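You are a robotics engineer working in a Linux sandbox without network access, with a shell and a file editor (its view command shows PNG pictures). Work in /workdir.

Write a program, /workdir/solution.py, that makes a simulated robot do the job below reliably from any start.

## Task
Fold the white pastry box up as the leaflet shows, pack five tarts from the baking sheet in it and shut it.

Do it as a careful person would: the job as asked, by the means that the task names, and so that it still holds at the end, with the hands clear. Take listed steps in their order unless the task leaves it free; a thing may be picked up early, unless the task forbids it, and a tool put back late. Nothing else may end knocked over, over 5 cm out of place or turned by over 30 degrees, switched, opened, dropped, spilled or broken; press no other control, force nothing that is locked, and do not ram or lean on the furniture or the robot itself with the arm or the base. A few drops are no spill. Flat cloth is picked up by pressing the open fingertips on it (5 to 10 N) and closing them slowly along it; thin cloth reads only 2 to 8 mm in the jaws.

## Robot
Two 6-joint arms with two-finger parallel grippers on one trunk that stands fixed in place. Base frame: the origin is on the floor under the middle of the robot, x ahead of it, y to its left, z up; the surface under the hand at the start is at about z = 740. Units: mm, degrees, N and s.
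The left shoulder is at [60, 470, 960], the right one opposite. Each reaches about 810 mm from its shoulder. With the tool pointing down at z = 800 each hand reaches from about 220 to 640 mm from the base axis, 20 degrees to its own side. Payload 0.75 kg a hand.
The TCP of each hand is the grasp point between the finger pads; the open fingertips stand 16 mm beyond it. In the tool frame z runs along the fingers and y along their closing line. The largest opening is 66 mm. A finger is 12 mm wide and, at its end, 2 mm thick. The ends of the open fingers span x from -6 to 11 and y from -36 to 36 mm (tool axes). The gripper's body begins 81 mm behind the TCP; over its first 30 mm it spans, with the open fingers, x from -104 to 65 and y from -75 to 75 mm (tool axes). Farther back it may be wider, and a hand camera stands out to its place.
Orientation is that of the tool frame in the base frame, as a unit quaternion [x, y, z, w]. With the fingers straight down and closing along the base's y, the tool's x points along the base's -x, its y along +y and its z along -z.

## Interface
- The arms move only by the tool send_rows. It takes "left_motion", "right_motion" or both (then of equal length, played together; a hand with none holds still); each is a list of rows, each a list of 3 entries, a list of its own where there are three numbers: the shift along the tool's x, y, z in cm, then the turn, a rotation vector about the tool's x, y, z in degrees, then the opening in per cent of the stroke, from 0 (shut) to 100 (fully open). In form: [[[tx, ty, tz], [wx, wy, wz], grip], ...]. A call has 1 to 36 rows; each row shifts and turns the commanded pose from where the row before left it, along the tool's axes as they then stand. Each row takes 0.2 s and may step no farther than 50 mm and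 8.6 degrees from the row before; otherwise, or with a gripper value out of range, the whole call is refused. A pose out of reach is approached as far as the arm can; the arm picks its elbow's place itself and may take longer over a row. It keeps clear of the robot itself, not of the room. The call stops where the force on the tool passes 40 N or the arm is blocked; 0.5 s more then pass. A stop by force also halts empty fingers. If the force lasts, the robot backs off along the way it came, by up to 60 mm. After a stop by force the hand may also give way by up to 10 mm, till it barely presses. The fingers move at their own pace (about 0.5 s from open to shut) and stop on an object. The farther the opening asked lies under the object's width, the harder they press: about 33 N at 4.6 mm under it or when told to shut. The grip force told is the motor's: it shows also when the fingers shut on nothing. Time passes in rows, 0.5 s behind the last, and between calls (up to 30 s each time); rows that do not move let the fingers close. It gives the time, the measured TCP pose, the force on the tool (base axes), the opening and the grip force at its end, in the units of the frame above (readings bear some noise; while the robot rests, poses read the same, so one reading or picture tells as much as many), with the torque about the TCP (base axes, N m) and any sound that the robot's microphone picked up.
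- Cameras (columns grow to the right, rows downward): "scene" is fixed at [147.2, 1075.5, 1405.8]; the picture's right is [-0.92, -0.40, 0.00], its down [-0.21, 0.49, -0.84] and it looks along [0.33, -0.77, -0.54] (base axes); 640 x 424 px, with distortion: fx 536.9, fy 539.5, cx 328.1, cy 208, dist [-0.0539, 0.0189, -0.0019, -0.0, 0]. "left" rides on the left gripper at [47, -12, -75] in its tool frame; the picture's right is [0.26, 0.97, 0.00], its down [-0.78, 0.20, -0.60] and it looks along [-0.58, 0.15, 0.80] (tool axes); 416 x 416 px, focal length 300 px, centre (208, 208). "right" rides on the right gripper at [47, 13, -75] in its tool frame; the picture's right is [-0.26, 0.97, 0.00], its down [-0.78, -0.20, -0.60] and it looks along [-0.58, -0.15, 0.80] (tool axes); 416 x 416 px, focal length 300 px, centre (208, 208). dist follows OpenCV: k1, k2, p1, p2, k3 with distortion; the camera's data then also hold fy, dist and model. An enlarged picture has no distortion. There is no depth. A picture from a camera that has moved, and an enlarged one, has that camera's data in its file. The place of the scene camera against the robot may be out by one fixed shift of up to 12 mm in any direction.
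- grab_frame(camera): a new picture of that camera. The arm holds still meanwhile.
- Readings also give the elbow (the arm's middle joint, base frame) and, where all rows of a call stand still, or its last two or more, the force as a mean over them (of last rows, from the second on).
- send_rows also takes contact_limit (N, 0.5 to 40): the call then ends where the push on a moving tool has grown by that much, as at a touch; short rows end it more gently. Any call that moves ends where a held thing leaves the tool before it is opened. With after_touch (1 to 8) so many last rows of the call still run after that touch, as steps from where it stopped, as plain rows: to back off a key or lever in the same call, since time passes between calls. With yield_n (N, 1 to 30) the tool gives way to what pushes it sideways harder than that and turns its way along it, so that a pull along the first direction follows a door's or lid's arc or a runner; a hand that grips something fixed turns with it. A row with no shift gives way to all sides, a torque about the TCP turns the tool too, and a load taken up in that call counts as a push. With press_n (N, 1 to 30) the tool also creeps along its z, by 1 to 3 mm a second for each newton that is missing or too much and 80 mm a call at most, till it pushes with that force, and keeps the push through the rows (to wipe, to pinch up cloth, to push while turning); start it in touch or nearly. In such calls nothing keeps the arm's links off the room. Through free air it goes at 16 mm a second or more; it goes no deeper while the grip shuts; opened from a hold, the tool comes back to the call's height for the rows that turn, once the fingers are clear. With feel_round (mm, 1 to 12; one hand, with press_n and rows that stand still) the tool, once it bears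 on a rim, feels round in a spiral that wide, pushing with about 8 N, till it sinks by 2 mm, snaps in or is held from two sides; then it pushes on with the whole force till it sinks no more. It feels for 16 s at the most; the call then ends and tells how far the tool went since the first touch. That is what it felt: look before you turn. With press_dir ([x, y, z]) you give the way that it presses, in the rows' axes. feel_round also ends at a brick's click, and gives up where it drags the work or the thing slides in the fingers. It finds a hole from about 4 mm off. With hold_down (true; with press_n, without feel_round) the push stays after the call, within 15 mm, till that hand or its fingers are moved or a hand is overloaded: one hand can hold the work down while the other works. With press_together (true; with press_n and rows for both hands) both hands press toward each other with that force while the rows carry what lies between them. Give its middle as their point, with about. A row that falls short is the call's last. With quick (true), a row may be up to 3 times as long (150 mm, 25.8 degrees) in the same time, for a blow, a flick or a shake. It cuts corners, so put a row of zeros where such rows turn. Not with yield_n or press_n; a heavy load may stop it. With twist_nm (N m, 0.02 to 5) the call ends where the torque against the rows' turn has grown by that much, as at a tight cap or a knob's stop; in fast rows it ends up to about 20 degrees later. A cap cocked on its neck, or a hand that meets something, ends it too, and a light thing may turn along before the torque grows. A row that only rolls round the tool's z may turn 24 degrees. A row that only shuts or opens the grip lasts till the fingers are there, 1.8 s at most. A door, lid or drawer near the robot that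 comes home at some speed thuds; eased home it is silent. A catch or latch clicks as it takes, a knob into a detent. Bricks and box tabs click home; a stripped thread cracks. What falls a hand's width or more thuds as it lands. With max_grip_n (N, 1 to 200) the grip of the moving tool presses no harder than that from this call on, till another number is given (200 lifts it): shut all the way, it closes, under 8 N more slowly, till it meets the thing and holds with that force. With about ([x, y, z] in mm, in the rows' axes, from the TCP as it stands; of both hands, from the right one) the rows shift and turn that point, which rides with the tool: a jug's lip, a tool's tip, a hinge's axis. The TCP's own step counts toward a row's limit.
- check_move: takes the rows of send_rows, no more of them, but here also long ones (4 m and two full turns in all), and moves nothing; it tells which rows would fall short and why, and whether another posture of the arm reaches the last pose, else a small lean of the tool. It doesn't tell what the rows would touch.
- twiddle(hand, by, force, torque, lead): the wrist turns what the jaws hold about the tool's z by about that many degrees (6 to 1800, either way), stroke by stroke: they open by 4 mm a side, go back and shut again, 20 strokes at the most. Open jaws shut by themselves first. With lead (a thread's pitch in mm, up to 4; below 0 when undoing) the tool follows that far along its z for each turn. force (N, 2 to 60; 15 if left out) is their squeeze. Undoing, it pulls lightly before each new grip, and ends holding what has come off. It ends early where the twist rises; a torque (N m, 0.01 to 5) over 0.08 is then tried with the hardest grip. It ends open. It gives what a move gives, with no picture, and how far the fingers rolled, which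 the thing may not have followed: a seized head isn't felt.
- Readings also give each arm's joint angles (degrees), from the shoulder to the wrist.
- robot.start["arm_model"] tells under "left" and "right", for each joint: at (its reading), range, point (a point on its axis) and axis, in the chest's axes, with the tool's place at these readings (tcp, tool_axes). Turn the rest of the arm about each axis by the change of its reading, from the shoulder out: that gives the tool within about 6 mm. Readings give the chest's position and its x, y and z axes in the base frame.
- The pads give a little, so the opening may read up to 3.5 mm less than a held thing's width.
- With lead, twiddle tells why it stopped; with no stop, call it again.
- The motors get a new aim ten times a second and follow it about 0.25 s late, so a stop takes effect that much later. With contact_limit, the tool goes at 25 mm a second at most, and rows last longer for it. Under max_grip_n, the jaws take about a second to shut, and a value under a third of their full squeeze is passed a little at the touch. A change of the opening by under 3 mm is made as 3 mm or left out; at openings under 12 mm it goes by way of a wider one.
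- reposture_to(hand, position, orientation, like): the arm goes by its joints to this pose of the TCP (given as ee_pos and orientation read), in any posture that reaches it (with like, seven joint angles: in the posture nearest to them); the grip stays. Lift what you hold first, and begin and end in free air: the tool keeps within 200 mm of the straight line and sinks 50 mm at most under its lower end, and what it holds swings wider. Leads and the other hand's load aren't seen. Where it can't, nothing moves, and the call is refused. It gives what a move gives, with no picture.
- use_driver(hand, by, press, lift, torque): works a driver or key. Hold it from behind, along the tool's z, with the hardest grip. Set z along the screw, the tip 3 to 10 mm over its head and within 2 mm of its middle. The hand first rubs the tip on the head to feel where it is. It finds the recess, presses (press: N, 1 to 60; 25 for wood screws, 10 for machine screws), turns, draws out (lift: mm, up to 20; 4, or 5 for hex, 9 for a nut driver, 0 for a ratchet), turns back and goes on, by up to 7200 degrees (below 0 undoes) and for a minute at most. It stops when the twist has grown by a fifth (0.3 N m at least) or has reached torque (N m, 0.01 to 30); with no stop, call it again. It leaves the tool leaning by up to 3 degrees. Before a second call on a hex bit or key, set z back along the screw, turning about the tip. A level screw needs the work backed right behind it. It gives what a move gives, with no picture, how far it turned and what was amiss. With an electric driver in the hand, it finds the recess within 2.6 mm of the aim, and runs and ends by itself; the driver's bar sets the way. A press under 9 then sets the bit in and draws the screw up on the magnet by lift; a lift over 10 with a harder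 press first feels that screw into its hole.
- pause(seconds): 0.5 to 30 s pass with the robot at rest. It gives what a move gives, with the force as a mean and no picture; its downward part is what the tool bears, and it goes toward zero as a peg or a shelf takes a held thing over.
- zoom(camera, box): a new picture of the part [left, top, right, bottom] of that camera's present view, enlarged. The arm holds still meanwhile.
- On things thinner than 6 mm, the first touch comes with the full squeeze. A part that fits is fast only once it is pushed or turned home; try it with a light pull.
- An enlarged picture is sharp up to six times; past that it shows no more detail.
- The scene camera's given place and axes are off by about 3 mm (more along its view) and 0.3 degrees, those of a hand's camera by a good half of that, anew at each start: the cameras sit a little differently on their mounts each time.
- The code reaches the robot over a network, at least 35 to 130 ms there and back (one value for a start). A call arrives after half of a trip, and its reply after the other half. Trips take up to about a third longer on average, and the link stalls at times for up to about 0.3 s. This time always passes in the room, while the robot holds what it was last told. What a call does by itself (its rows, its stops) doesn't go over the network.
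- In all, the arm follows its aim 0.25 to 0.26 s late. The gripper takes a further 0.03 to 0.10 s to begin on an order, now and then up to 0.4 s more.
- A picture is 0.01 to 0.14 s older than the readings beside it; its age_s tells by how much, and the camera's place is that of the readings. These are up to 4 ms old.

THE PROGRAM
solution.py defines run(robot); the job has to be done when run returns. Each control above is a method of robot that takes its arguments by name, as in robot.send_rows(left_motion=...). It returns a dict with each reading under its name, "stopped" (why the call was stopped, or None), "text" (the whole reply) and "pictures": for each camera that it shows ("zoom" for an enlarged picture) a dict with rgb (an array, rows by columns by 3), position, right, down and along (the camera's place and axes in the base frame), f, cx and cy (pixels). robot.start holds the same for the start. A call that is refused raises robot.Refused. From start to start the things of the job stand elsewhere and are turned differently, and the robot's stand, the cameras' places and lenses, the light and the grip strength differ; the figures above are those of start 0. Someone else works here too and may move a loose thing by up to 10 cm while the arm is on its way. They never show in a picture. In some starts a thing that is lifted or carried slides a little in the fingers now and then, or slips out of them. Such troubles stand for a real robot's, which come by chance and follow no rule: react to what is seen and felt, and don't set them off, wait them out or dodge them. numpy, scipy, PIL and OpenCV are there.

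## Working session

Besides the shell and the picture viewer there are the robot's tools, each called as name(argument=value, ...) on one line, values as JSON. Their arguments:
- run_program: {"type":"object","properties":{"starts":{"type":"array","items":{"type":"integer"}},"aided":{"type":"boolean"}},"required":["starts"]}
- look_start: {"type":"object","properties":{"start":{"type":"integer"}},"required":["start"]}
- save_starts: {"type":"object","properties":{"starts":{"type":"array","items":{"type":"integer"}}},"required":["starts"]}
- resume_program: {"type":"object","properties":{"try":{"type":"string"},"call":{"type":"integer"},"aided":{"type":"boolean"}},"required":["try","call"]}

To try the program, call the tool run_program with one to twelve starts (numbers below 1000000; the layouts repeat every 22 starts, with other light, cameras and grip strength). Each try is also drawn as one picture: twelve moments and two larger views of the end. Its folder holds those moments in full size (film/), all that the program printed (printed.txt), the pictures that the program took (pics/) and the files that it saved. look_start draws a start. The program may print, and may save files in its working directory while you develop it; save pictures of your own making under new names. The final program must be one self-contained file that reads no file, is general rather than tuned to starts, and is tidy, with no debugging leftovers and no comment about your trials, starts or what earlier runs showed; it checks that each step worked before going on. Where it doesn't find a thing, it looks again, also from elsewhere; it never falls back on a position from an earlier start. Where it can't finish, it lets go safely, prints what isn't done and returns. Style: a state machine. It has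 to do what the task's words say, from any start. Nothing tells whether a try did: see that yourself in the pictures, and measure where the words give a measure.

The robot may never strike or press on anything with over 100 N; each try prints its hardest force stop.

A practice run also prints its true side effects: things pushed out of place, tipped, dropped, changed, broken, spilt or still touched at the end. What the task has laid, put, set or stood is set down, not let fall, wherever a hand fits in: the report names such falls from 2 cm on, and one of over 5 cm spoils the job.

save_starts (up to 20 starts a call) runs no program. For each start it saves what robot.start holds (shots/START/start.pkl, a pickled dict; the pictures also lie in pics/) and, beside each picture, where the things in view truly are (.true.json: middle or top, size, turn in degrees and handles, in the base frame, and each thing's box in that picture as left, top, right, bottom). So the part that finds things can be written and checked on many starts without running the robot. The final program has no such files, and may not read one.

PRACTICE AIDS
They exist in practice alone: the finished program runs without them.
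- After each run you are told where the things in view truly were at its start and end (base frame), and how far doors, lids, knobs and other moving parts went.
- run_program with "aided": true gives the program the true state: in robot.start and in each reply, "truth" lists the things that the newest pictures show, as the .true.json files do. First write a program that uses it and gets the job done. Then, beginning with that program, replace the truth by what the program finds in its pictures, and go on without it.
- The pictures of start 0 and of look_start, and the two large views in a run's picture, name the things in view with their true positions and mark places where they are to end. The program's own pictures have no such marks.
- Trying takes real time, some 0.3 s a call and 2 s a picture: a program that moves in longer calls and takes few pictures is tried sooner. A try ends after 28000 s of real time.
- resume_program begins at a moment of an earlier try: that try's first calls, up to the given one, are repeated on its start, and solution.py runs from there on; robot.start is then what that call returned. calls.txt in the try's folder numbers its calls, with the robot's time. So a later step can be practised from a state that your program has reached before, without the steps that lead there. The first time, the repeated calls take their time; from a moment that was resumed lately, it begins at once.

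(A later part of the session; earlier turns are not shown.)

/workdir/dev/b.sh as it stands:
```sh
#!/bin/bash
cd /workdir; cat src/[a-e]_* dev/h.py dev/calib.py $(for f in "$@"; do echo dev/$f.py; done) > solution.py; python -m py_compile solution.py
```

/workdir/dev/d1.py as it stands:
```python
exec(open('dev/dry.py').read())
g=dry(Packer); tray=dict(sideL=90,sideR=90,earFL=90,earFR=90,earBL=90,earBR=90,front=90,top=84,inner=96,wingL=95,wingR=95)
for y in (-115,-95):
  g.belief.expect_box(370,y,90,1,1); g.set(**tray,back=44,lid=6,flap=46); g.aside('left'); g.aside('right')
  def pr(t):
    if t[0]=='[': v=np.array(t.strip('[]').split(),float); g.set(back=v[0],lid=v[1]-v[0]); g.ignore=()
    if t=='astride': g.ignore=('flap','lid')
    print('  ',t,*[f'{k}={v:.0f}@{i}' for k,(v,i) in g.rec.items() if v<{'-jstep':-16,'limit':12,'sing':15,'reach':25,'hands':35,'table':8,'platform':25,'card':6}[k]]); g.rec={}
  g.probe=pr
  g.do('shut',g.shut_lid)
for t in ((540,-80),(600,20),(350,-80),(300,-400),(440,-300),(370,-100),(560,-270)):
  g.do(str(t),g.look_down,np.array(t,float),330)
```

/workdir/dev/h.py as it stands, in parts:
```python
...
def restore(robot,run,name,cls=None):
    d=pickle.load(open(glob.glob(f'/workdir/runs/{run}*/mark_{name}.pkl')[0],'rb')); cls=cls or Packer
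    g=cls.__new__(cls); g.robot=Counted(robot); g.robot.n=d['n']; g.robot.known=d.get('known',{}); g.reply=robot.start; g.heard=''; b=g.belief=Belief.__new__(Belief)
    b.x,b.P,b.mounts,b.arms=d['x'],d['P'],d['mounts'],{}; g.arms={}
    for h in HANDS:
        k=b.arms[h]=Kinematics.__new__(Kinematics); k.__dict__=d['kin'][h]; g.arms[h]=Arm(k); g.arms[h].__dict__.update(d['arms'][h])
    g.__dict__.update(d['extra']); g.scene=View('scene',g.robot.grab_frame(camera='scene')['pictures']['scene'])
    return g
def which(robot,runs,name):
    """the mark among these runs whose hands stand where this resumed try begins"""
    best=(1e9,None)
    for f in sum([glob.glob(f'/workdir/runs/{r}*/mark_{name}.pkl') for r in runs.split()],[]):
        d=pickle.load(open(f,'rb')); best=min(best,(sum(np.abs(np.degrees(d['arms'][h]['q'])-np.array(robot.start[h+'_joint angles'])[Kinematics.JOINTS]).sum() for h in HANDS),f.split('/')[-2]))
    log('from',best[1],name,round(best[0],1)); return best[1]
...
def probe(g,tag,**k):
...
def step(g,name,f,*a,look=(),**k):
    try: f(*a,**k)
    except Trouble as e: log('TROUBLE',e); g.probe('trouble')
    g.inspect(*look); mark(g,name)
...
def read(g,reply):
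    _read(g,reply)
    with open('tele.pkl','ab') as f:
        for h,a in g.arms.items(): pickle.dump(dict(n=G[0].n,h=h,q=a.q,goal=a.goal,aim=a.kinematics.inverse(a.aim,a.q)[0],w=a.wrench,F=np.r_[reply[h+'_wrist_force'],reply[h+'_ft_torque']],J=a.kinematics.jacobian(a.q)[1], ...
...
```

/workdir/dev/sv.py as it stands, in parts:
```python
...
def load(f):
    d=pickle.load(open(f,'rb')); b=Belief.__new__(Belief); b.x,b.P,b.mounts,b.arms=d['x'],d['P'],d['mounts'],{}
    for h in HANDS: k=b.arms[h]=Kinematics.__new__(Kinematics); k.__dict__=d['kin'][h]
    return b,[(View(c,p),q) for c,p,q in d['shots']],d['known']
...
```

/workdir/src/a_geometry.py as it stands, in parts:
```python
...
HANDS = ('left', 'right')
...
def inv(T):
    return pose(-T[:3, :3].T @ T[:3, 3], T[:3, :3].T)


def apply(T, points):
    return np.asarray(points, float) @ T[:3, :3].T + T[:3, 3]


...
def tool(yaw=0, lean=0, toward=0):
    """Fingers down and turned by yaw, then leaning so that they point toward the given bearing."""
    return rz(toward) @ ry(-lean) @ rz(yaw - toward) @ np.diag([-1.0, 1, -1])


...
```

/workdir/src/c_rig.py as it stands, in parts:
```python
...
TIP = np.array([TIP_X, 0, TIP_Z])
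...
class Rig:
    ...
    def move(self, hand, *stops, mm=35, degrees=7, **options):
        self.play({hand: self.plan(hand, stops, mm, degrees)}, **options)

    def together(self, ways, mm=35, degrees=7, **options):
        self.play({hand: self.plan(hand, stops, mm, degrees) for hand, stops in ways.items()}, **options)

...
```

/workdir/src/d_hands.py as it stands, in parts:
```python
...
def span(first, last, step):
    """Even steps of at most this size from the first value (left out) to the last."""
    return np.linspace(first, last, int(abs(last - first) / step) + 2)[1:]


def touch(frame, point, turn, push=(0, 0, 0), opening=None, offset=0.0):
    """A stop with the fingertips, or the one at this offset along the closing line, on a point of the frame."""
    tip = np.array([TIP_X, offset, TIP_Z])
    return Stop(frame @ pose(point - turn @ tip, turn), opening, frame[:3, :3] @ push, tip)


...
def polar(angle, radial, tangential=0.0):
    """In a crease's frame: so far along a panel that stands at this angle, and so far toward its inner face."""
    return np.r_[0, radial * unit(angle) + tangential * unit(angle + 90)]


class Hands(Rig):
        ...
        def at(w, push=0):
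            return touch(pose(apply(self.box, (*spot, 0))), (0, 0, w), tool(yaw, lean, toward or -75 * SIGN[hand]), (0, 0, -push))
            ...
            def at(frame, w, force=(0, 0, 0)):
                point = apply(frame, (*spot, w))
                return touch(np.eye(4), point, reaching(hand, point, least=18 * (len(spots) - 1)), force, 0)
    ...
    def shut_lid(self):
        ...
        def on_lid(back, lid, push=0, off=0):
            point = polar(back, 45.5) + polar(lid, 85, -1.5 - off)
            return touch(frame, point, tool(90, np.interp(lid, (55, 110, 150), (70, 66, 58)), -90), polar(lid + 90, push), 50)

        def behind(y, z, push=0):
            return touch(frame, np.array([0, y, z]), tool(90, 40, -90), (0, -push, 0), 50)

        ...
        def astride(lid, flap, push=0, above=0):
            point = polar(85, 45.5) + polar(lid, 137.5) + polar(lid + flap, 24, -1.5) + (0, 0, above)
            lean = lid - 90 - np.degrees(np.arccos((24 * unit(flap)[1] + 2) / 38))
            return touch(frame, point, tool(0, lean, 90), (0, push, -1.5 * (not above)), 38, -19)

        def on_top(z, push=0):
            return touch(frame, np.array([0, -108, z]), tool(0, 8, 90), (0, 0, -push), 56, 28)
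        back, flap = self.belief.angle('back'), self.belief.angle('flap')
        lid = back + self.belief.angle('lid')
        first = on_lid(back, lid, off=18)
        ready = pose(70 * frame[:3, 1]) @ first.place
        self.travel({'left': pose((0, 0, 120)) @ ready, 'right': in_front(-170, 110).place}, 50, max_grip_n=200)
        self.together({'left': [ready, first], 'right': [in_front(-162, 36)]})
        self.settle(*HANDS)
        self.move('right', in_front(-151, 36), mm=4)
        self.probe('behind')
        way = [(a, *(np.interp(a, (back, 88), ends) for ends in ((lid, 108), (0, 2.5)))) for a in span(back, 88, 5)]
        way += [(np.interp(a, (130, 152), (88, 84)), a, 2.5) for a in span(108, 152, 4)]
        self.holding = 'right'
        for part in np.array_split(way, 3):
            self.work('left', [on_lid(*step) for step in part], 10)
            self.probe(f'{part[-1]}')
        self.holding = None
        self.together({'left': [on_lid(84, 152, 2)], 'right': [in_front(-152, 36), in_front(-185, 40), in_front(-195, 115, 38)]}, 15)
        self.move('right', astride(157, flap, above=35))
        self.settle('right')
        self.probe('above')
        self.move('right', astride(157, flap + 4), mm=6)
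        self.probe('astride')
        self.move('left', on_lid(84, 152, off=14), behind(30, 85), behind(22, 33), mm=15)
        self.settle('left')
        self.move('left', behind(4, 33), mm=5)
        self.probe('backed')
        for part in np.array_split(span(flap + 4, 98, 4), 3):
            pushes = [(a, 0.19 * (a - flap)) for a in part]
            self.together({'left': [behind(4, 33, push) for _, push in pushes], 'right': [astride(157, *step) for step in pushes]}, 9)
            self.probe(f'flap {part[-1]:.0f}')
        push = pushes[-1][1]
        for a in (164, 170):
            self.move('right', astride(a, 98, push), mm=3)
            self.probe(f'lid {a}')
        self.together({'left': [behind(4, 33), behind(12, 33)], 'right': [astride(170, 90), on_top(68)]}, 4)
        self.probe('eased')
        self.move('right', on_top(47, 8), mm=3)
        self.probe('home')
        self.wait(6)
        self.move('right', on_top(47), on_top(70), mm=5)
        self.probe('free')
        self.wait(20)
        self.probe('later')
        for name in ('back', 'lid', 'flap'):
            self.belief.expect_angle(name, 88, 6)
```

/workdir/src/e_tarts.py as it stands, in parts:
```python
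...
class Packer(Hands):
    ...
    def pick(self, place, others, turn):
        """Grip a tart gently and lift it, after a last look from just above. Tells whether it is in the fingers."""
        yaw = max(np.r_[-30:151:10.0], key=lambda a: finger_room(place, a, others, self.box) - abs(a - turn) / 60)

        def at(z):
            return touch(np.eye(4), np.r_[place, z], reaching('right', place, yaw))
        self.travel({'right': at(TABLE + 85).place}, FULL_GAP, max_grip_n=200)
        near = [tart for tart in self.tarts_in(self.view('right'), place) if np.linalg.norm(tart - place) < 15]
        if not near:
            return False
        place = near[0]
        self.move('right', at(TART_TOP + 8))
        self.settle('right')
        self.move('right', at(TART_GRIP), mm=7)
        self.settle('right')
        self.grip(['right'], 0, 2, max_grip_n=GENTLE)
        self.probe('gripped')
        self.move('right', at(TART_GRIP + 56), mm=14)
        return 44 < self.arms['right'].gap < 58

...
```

View /workdir/dev/v.png

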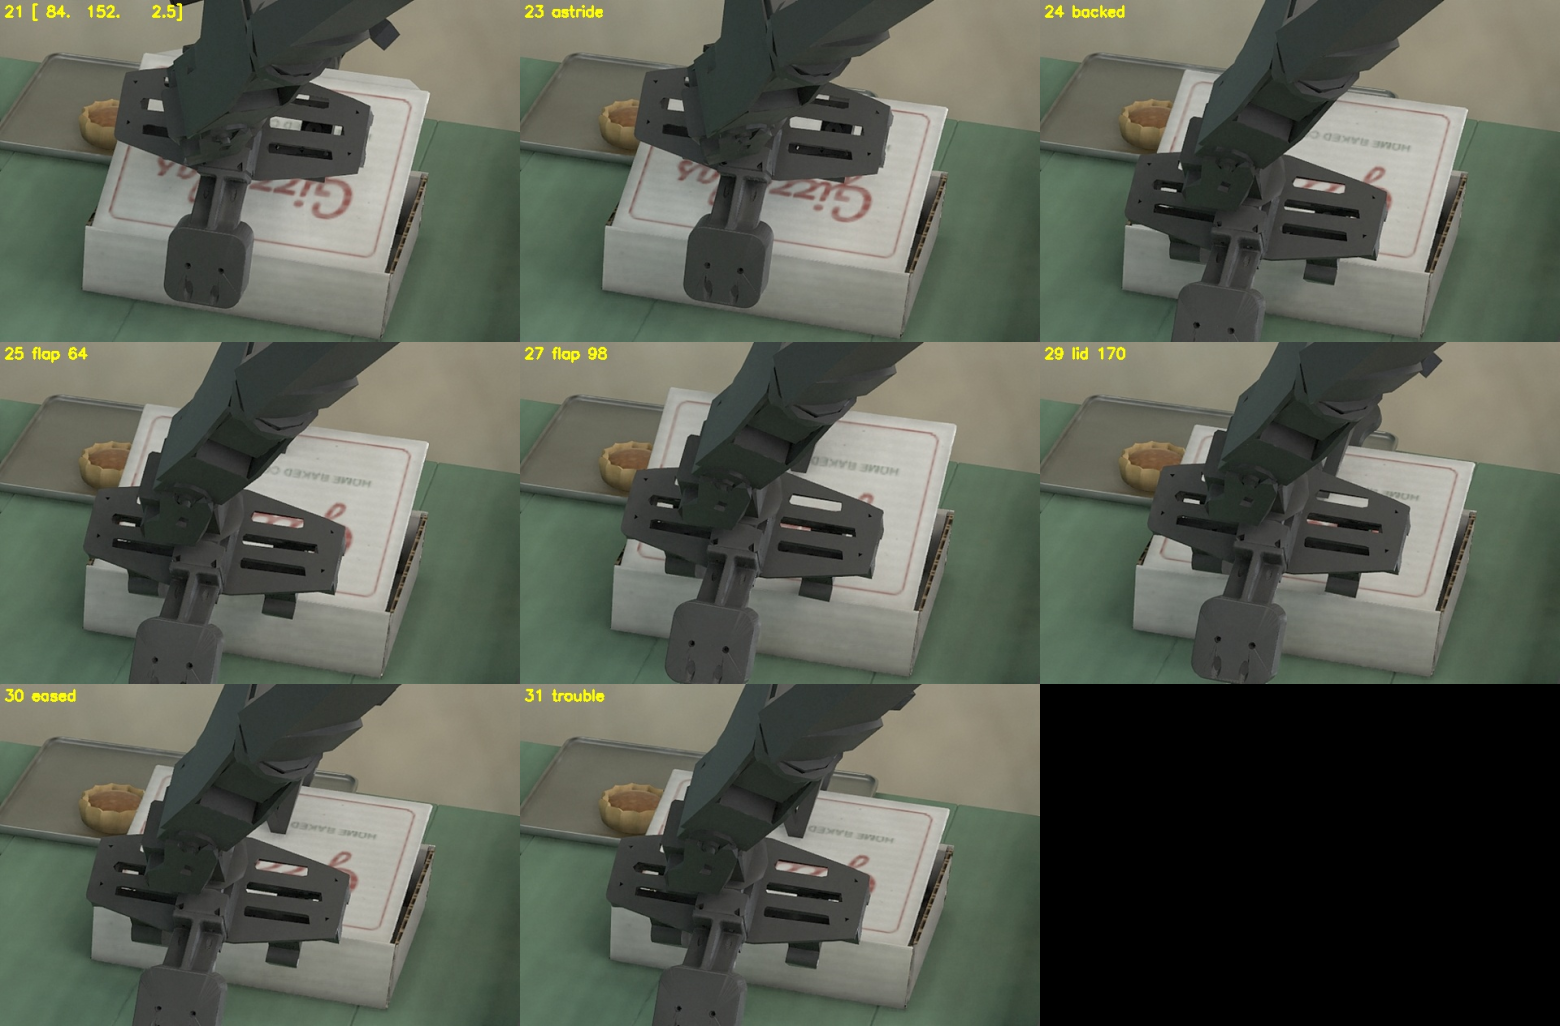

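```bash
cd /workdir; python - <<'E'
s=open('src/d_hands.py').read()
s=s.replace("point = polar(85, 45.5) + polar(lid, 137.5)","point = polar(90, 45.5) + polar(lid, 137.5)")
s=s.replace('''        def on_top(z, push=0):
            return touch(frame, np.array([0, -108, z]), tool(0, 8, 90), (0, 0, -push), 56, 28)
''','''        def on_top(z, push=0):
            return touch(frame, np.array([0, -105, z]), tool(0, -14, 90), (0, 0, -push), 38, 19)

        def flap_felt():
            left, right = (apply(inv(frame) @ self.at(hand), TIP - (0, y, 0)) for hand, y in zip(HANDS, (0, 19)))
            return np.degrees(np.arccos(np.clip((np.hypot(left[1] - right[1] - 5.3, right[2] - 45.5) - 141) / 24, -1, 1)))
''')
s=s.replace("way += [(np.interp(a, (130, 152), (88, 84)), a, 2.5) for a in span(108, 152, 4)]","way += [(88, a, 2.5) for a in span(108, 152, 4)]").replace("on_lid(84, 152","on_lid(88, 152")
a=s.index("        for part in np.array_split(span(flap + 4, 98, 4), 3):"); b=s.index("        self.move('right', on_top(47, 8), mm=3)")
s=s[:a]+'''        way, push = span(flap + 4, 100, 5), 1.5
        for _ in range(4):
            self.together({'left': [behind(4, 33, push)], 'right': [astride(157, a, push) for a in way]}, 9)
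            self.probe(f'flap {flap_felt():.0f} push {push:.1f}')
            if flap_felt() > 98:
                break
            way, push = [100], push + 0.05 * (104 - flap_felt())
        self.move('right', astride(164, 100, push), astride(171, 100, push), mm=4)
        self.probe(f'in {flap_felt():.0f}')
        self.together({'left': [behind(4, 33), behind(14, 33)], 'right': [astride(171, 96), on_top(64)]}, 6)
        self.probe('eased')
'''+s[b:]
s=s.replace("on_top(47, 8)","on_top(47, 6)")
open('src/d_hands.py','w').write(s)
s=open('src/e_tarts.py').read()
s=s.replace("44 < self.arms['right'].gap < 58","36 < self.arms['right'].gap < 58")
open('src/e_tarts.py','w').write(s)
E
cat > dev/e29.py <<'E'
@guarded
def run(robot):
    g=restore(robot,which(robot,'061','packed'),'packed')
    SHOT[0]=False
    step(g,'shut',g.shut_lid)
E
python dev/d1.py | grep -v '^   [a-z0-9 .]*$' | head; dev/b.sh e29
```

```text
   [78. 95.  2.] card=-1@35llid
   [ 88. 126.   2.] card=-1@51llid
   [ 88. 152.   2.] card=-1@59llid
   eased -jstep=-17@121r
shut [270] 
   [78. 95.  2.] card=-1@35llid
   [ 88. 126.   2.] card=-1@51llid
   [ 88. 152.   2.] card=-1@59llid
   eased -jstep=-18@121r
shut [270] 
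```

resume_program(try="061_start15", call=575, aided=true)

```text
start 15: the program ran to its end; ended at 895 s after 47 calls; force stops 0; side effects: tart sheet was pushed out of place; picture: runs/062_start15/film.png
truly, at the start (base frame, mm): white pastry box middle [338.0, 277.0, 741.0], turned -87.0 degrees; tart middle [497.0, -5.0, 753.0], turned 136.0 degrees; white pastry box inside top [339.0, 277.0, 743.0], turned -87.0 degrees; tart middle [357.0, -37.0, 753.0], turned -104.0 degrees; tart middle [387.0, -121.0, 753.0], turned -64.0 degrees; tart middle [412.0, 21.0, 753.0], turned 176.0 degrees; tart middle [442.0, -63.0, 753.0], turned -144.0 degrees; baking sheet middle [413.0, -35.0, 744.0], turned 136.0 degrees; white pastry box right side middle [345.0, 156.0, 741.0], turned to 0.0 degrees (shut 90.0, open 0.0); white pastry box back wall middle [434.0, 283.0, 741.0], turned to -0.0 degrees (shut 90.0, open 0.0); white pastry box front wall middle [241.0, 272.0, 741.0], turned to -0.0 degrees (shut 90.0, open 0.0); white pastry box right back ear middle [441.0, 162.0, 741.0], turned to 0.0 degrees (shut 90.0, open 0.0); white pastry box right front ear middle [246.0, 150.0, 741.0], turned to -0.0 degrees (shut 90.0, open 0.0); white pastry box wall top middle [215.0, 270.0, 741.0], turned to -0.0 degrees (shut 90.0, open 0.0); white pastry box inner wall middle [190.0, 269.0, 741.0], turned to 0.0 degrees (shut 90.0, open 0.0); white pastry box left side middle [330.0, 399.0, 741.0], turned to 0.0 degrees (shut 90.0, open 0.0)
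truly, at the end (base frame, mm): white pastry box middle [366.0, -110.0, 741.0], turned 0.0 degrees; tart middle [507.0, -256.0, 753.0], turned 131.0 degrees; white pastry box wall top middle [366.0, -181.0, 787.0], turned to 88.6 degrees (shut 90.0, open 0.0); white pastry box front wall middle [366.0, -184.0, 764.0], turned to 89.4 degrees (shut 90.0, open 0.0); white pastry box inner wall middle [366.0, -177.0, 765.0], turned to 90.5 degrees (shut 90.0, open 0.0); white pastry box lid flap middle [366.0, -173.0, 762.0], turned to 84.5 degrees (shut 90.0, open 0.0); white pastry box left lid wing middle [275.0, -105.0, 767.0], turned to 101.1 degrees (shut 90.0, open 0.0); white pastry box left side middle [267.0, -110.0, 764.0], turned to 89.6 degrees (shut 90.0, open 0.0); white pastry box left back ear middle [292.0, -39.0, 764.0], turned to 89.4 degrees (shut 90.0, open 0.0); baking sheet middle [469.0, -300.0, 744.0], turned 92.0 degrees; white pastry box lid middle [366.0, -103.0, 783.0], turned to 95.0 degrees (shut 90.0, open 0.0); white pastry box back wall middle [366.0, -35.0, 764.0], turned to 87.4 degrees (shut 90.0, open 0.0); white pastry box right lid wing middle [457.0, -105.0, 767.0], turned to 101.2 degrees (shut 90.0, open 0.0); white pastry box right side middle [465.0, -110.0, 764.0], turned to 90.0 degrees (shut 90.0, open 0.0)
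truly, parts that move: white pastry box right side turns from 90 (shut) to 0 (open) degrees: 0 at the start, 0 to 90 on the way, 90 at the end; white pastry box back wall turns from 90 (shut) to 0 (open) degrees: -0 at the start, -0 to 90.6 on the way, 87.4 at the end; white pastry box front wall turns from 90 (shut) to 0 (open) degrees: -0 at the start, -0 to 89.4 on the way, 89.4 at the end; white pastry box right back ear turns from 90 (shut) to 0 (open) degrees: 0 at the start, 0 to 90.1 on the way, 89.4 at the end; white pastry box right front ear turns from 90 (shut) to 0 (open) degrees: -0 at the start, -0 to -0 on the way, -0 at the end; white pastry box wall top turns from 90 (shut) to 0 (open) degrees: -0 at the start, -0 to 88.7 on the way, 88.6 at the end; white pastry box inner wall turns from 90 (shut) to 0 (open) degrees: 0 at the start, 0 to 90.5 on the way, 90.5 at the end; white pastry box left side turns from 90 (shut) to 0 (open) degrees: 0 at the start, 0 to 89.6 on the way, 89.6 at the end
```

```bash
cd /workdir; cut -c1-260 runs/062*/log.txt | tail -n +5
```

```text
  0 [ 88.  152.    2.5] [366,-107,91] lid=60 l:lag[-0.2  0.9 -1.7] F[-4.  8.  6.] g50 r:lag[-0.5  1.1  0.2] F[-3. -3.  2.] g0
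  0 above [366,-108,91] l:lag[ 0.7  1.  -2.1] F[-3.  6.  3.] g50
  0 astride [366,-107,91] lid=66 l:lag[ 0.9  1.  -2.3] F[-3.  5.  3.] g50 r:lag[1.  1.  0.5] F[1. 0. 6.] g38
  0 backed [366,-108,91] l:lag[-2.2  1.6  0.4] F[-6.  9.  3.] g50 r:lag[1.2 0.7 1.8] F[3. 1. 4.] g38
  0 flap 88 push 1.5 [368,-110,91] lid=69 flap=90 l:lag[-0.9  4.9 -2.4] F[-1.  6.  2.] g50 r:lag[6.  2.9 2.2] F[ -8. -11.   3.] g39
  0 flap 91 push 2.3 [368,-110,91] back=88 flap=94 l:lag[-1.5  5.  -1.8] F[-4. 10. -0.] g50 r:lag[3.6 3.  1.2] F[ -8. -11.   2.] g38
  0 flap 94 push 2.9 [368,-110,91] flap=98 l:lag[-1.2  5.  -2.1] F[-1.  5. -0.] g50 r:lag[2.8 2.9 0.8] F[-4. -7.  4.] g38
  0 flap 96 push 3.5 [368,-110,91] l:lag[-0.4  5.4 -3. ] F[ 2.  3. -2.] g50 r:lag[2.5 2.9 0.7] F[-5. -9.  2.] g38
  0 in 104 [367,-110,91] back=90 lid=80 flap=108 l:lag[ 0.5  4.4 -2.9] F[-1.  6. -2.] g50 r:lag[-0.1  2.  -0.4] F[ 2. -3.  4.] g38
  0 eased [366,-110,90] back=86 lid=85 flap=91 l:lag[ 0.3 -0.2 -2.1] F[ 6. -9. -7.] g50 r:lag[-0.1 -1.4  0.7] F[-6. -8.  0.] g38
  0 home [366,-110,90] lid=95 flap=85 l:lag[ 0.2 -0.2 -2.4] F[ 6. -7. -6.] g50 r:lag[ 1.1 -1.3  4.6] F[2. 1. 6.] g38
  0 free [366,-110,90] l:lag[-0.1 -0.  -3.8] F[ 4. -6. -4.] g50 r:lag[-0.2 -0.5  1.1] F[ 0. -0. -6.] g38
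  0 later [366,-110,90] l:lag[ 0.1  0.6 -7.1] F[ 2. -2. -3.] g50 r:lag[-3.3  1.5 -4.6] F[ 1.  1. -3.] g38
MARK shut call 622 t=895 box[ 371. -111.   90.][366,-110,90] sideL=90 sideR=90 earFL=90 earFR=90 earBL=89 earBR=89 front=89 top=89(seen 85) inner=90(seen 94) back=87 lid=95 flap=84(seen 88?) wingL=101 wingR=101
```

```bash
cd /workdir
awk '/def fold_flap/,/def shut_lid|^# ----/' runs/055_start15/solution.py | head -40; tail -12 runs/055_start15/solution.py; grep -v '>>' runs/055_start15/log.txt | cut -c1-200; python - <<'E'
import json,glob,collections
for s in range(20):
    n=collections.Counter(); T={}
    for f in glob.glob(f'shots/{s}/pics/*true.json'):
        d=json.load(open(f))
        for t in (d if isinstance(d,list) else d['things']):
            if not t['name'].startswith('white'): T[(t['name'],tuple(t['centre']))]=t
    print(s,dict(collections.Counter(k[0] for k in T)),[(t['centre'][:2],t['yaw']) for t in T.values() if 'sheet' in t['name']],end=' | ')
E
nproc
```

```text
    def fold_flap(self):
        """Pinch the flap in the air and turn it about its crease while the other hand holds the tray."""
        def at(back, lid, flap, off=0, opening=None):
            return self.grasp('flap', (266, 10), 194, -1, off, opening, back=back, lid=lid, flap=flap)
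        now = np.array([self.belief.angle(name) for name in ('back', 'lid', 'flap')])
        folded, rest = np.array([22, 10, 95]), np.array([42, 12, 45])
        self.travel({'left': at(*now, 70).place}, FULL_GAP, max_grip_n=200)
        grasp = self.pinch_front()
        self.move('right', Stop(grasp, push=(0, 0, -7)))
        self.move('left', at(*now), mm=15)
        self.grip(['left'], 0, 2)
        self.probe('pinched')
        self.move('left', *[at(*step) for step in np.linspace(now, folded, 20)])
        self.probe('folded')
        self.move('left', *[at(*step) for step in np.linspace(folded, rest, 12)])
        self.grip(['left'], FULL_GAP)
        self.move('left', at(*rest, 60))
        self.move('right', grasp)
        self.grip(['right'], 34)
        for name, angle in zip(('back', 'lid', 'flap'), rest):
            self.belief.expect_angle(name, angle, 10)

    def shut_lid(self):
    g.move('right',touch(W,p,turn),touch(W,p,turn,(0,0,-4)),mm=4); g.grip(['right'],0,2); g.probe('rim',pt=apply(inv(g.box),p))
    g.move('right',touch(W,p,turn),touch(W,p+shift,turn),mm=12); g.probe('parked',pt=apply(inv(g.box),p+shift)); g.grip(['right'],20)
    g.move('right',touch(W,p+shift+(0,0,80),turn),g.viewpoint('right',tool(10,-10,10),S[:3,3]+shift,300)); keep(g,'right','parked'); t=g.robot.known['baking sheet']; log('sheet',t['centre'],t['yaw'])
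    g.move('right',PARK['right'])
@guarded
def run(robot):
    g=restore(robot,which(robot,'054','turned'),'turned')
    Hands.probe=lambda g,t: probe(g,t,pt=(90,0,70),w=230)
    step(g,'raised',g.raise_lid,205,106,look=[(60,0,60)])
    step(g,'flap',g.fold_flap,look=[(60,0,60)])
    Hands.probe=lambda g,t: probe(g,t,pt=(0,0,60),w=190)
    step(g,'shut',g.shut_lid)
from 054_start15 turned 0.9
  1 tipped [365,-113,90,tilt7] sideL=89 sideR=90 earFL=90 earFR=90 earBL=87 earBR=87 front=90 top=90 inner=91 wingL=102 wingR=102 l:lag[-0.4 -0.   1. ] F[-2.  2.  3.] g66 r:lag[-0.   0.8 -0.6] F[ 7.  
  2 scooped [366,-114,90] lid=4 l:lag[ 0.8  0.3 -0.6] F[-2.  2.  4.] g66 r:lag[ 1.2  1.1 -0.6] F[-6. -7. 13.] g8
  3 raised [366,-113,90,tilt1] earBL=90 earBR=90 back=91 lid=18 l:lag[ 0.6 -1.5 -1.8] F[-10.  12.   0.] g66 r:lag[ 0.5  1.8 -0.4] F[-2. -4. 11.] g8
MARK raised call 413 t=632 box[ 371. -113.   90.][366,-112,90] sideL=89 sideR=90 earFL=90 earFR=90 earBL=88 earBR=88 front=89 top=89(seen 84) inner=90(seen 96) back=44(seen 41) lid=7(seen 11) wingL=10
  5 pinched [366,-112,90] back=45 lid=6 r:lag[ 0.9  0.5 -0.1] F[ 1.  1. 12.] g8
  6 folded [366,-111,90] back=25 flap=94 l:lag[ 1.6 -2.9 -1.2] F[-3.  8.  0.] g2 r:lag[ 0.6  0.3 -0.1] F[ 2.  2. 11.] g8
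   survey 7: 2 of 3 fit
MARK flap call 438 t=667 box[ 371. -113.   90.][366,-111,90] sideL=89 sideR=90 earFL=90 earFR=90 earBL=88 earBR=88 front=89 top=89(seen 84) inner=90(seen 95) back=44(seen 39) lid=6(seen 13) flap=46(se
  8 [62.  21.6 60.   1.4] [361,-160,86,tilt38] earBL=87 earBR=87 back=37 lid=3 flap=29 l:lag[ 0.1 -4.3  7.6] F[-7.  6.  4.] g66 r:lag[-0.9 -1.1 -0.4] F[-4. -2.  4.] g0
  9 [85.3 30.3 60.   2.7] [364,-183,86,tilt54] back=64 lid=-4 flap=19 l:lag[-7.4 -2.8 17.9] F[-5. 10.  3.] g66 r:lag[ 2.4  3.4 -0.9] F[-4. -5.  4.] g0
  10 [90.  47.1 48.7  6. ] [368,-188,86,tilt55] back=59 lid=6 flap=35 l:lag[-9.5  0.2 14.9] F[-8. 17.  4.] g66 r:lag[ 5.1  8.5 -3.4] F[-0. -6.  5.] g0
  11 [90. 66. 37.  6.] [364,-182,87,tilt50] back=50 lid=1 l:lag[-1.8 -9.2 13.3] F[-7. 10.  3.] g66 r:lag[-0.4  1.2 -1.6] F[-2. -0.  4.] g0
  12 ready [364,-173,87,tilt49] back=47 l:lag[-3.  -3.1  7.6] F[ 3. -5. -5.] g66 r:lag[-0.4 -0.5  0.7] F[-0.  0. -7.] g0
  13 -95 [365,-155,90,tilt49] l:lag[-2.5 -2.9  7.1] F[ 3. -4. -6.] g66 r:lag[ 0.8 -0.1  0.8] F[-5. -6.  2.] g0
  14 -80 [364,-137,90,tilt48] l:lag[ 1.4 -6.3  5.1] F[ 3. -2. -5.] g66 r:lag[-2.5 -1.5  0.7] F[-7. -5.  3.] g0
  15 -70 [362,-122,90,tilt49] l:lag[  7.4 -11.6   1.3] F[ 5. -5. -5.] g66 r:lag[-8.6 -2.4 -0.5] F[-8. -5.  2.] g0
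  16 -62 [360,-109,90,tilt48] l:lag[ 11.4 -16.1  -0.8] F[ 4. -4. -5.] g66 r:lag[-12.9  -4.5  -1.5] F[-6. -5.  3.] g0
  17 -56 [360,-101,91,tilt49] l:lag[ 11.7 -16.1  -1.3] F[ 1. -1. -6.] g66 r:lag[-15.   -5.1  -2.1] F[-7. -5.  2.] g0
  18 72 [360,-103,91,tilt46] l:lag[  8.  -17.1   9. ] F[-6.  9.  2.] g66 r:lag[-14.   -4.3  -3. ] F[ 9.  6. -5.] g0
  19 78 [360,-105,91,tilt44] back=44 l:lag[  8.4 -17.9   8.1] F[-8. 12.  2.] g66 r:lag[-14.3  -4.5  -3. ] F[ 8.  6. -5.] g0
  20 85 [360,-106,91,tilt43] l:lag[  9.3 -17.5   7.6] F[-7. 12.  3.] g66 r:lag[-14.2  -5.   -2.5] F[ 8.  6. -4.] g0
  21 clear [360,-106,91,tilt43] l:lag[-6.5 -4.7 13.8] F[-8. 12.  1.] g66 r:lag[-1.8  1.2  0.3] F[ 7.  4. -5.] g0
  22 home [360,-111,91,tilt36] back=36 l:lag[-13.5  -8.2  26.2] F[-3.  6.  7.] g66 r:lag[-1.1  0.4  0.1] F[ 5.  4. -5.] g0
  23 free [360,-111,91,tilt36] l:lag[ 0.7 -1.8 -2.3] F[ 5. -9. -3.] g66 r:lag[-1.   0.2 -0.1] F[ 5.  2. -4.] g0
   survey 24: 0 of 3 fit
   survey 25: 0 of 3 fit
   survey 26: 0 of 3 fit
Traceback (most recent call last):
  File "solution.py", line 1219, in run
    try: f(robot)
         ~^^^^^^^
  File "solution.py", line 1266, in run
    step(g,'shut',g.shut_lid)
    ~~~~^^^^^^^^^^^^^^^^^^^^^
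  File "solution.py", line 1216, in step
    g.inspect(*look); mark(g,name)
    ~~~~~~~~~^^^^^^^
  File "solution.py", line 818, in inspect
    raise Trouble('the box is not in sight')
<run_path>.Trouble: the box is not in sight

0 {'tart': 5} [] | 1 {'tart': 5, 'baking sheet': 1} [([352.0, -94.0], 3.0)] | 2 {'tart': 5} [] | 3 {'tart': 5, 'baking sheet': 1} [([384.0, -69.0], 16.0)] | 4 {'tart': 5, 'baking sheet': 1} [([410.0, -52.0], 36.0)] | 5 {'tart': 5, 'baking sheet': 1} [([371.0, -91.0], -47.0)] | 6 {'tart': 5, 'baking sheet': 1} [([487.0, -43.0], -133.0)] | 7 {'tart': 5, 'baking sheet': 1} [([379.0, -269.0], 5.0)] | 8 {'tart': 5, 'baking sheet': 1} [([439.0, -101.0], -143.0)] | 9 {'tart': 5} [] | 10 {'tart': 5} [] | 11 {'tart': 5, 'baking sheet': 1} [([434.0, -163.0], -115.0)] | 12 {'tart': 5} [] | 13 {'tart': 5} [] | 14 {'tart': 5, 'baking sheet': 1} [([379.0, -186.0], 32.0)] | 15 {'tart': 5, 'baking sheet': 1} [([413.0, -35.0], 136.0)] | 16 {'tart': 5} [] | 17 {'tart': 5} [] | 18 {'tart': 5, 'baking sheet': 1} [([382.0, -120.0], 117.0)] | 19 {'tart': 5} [] | 2
```

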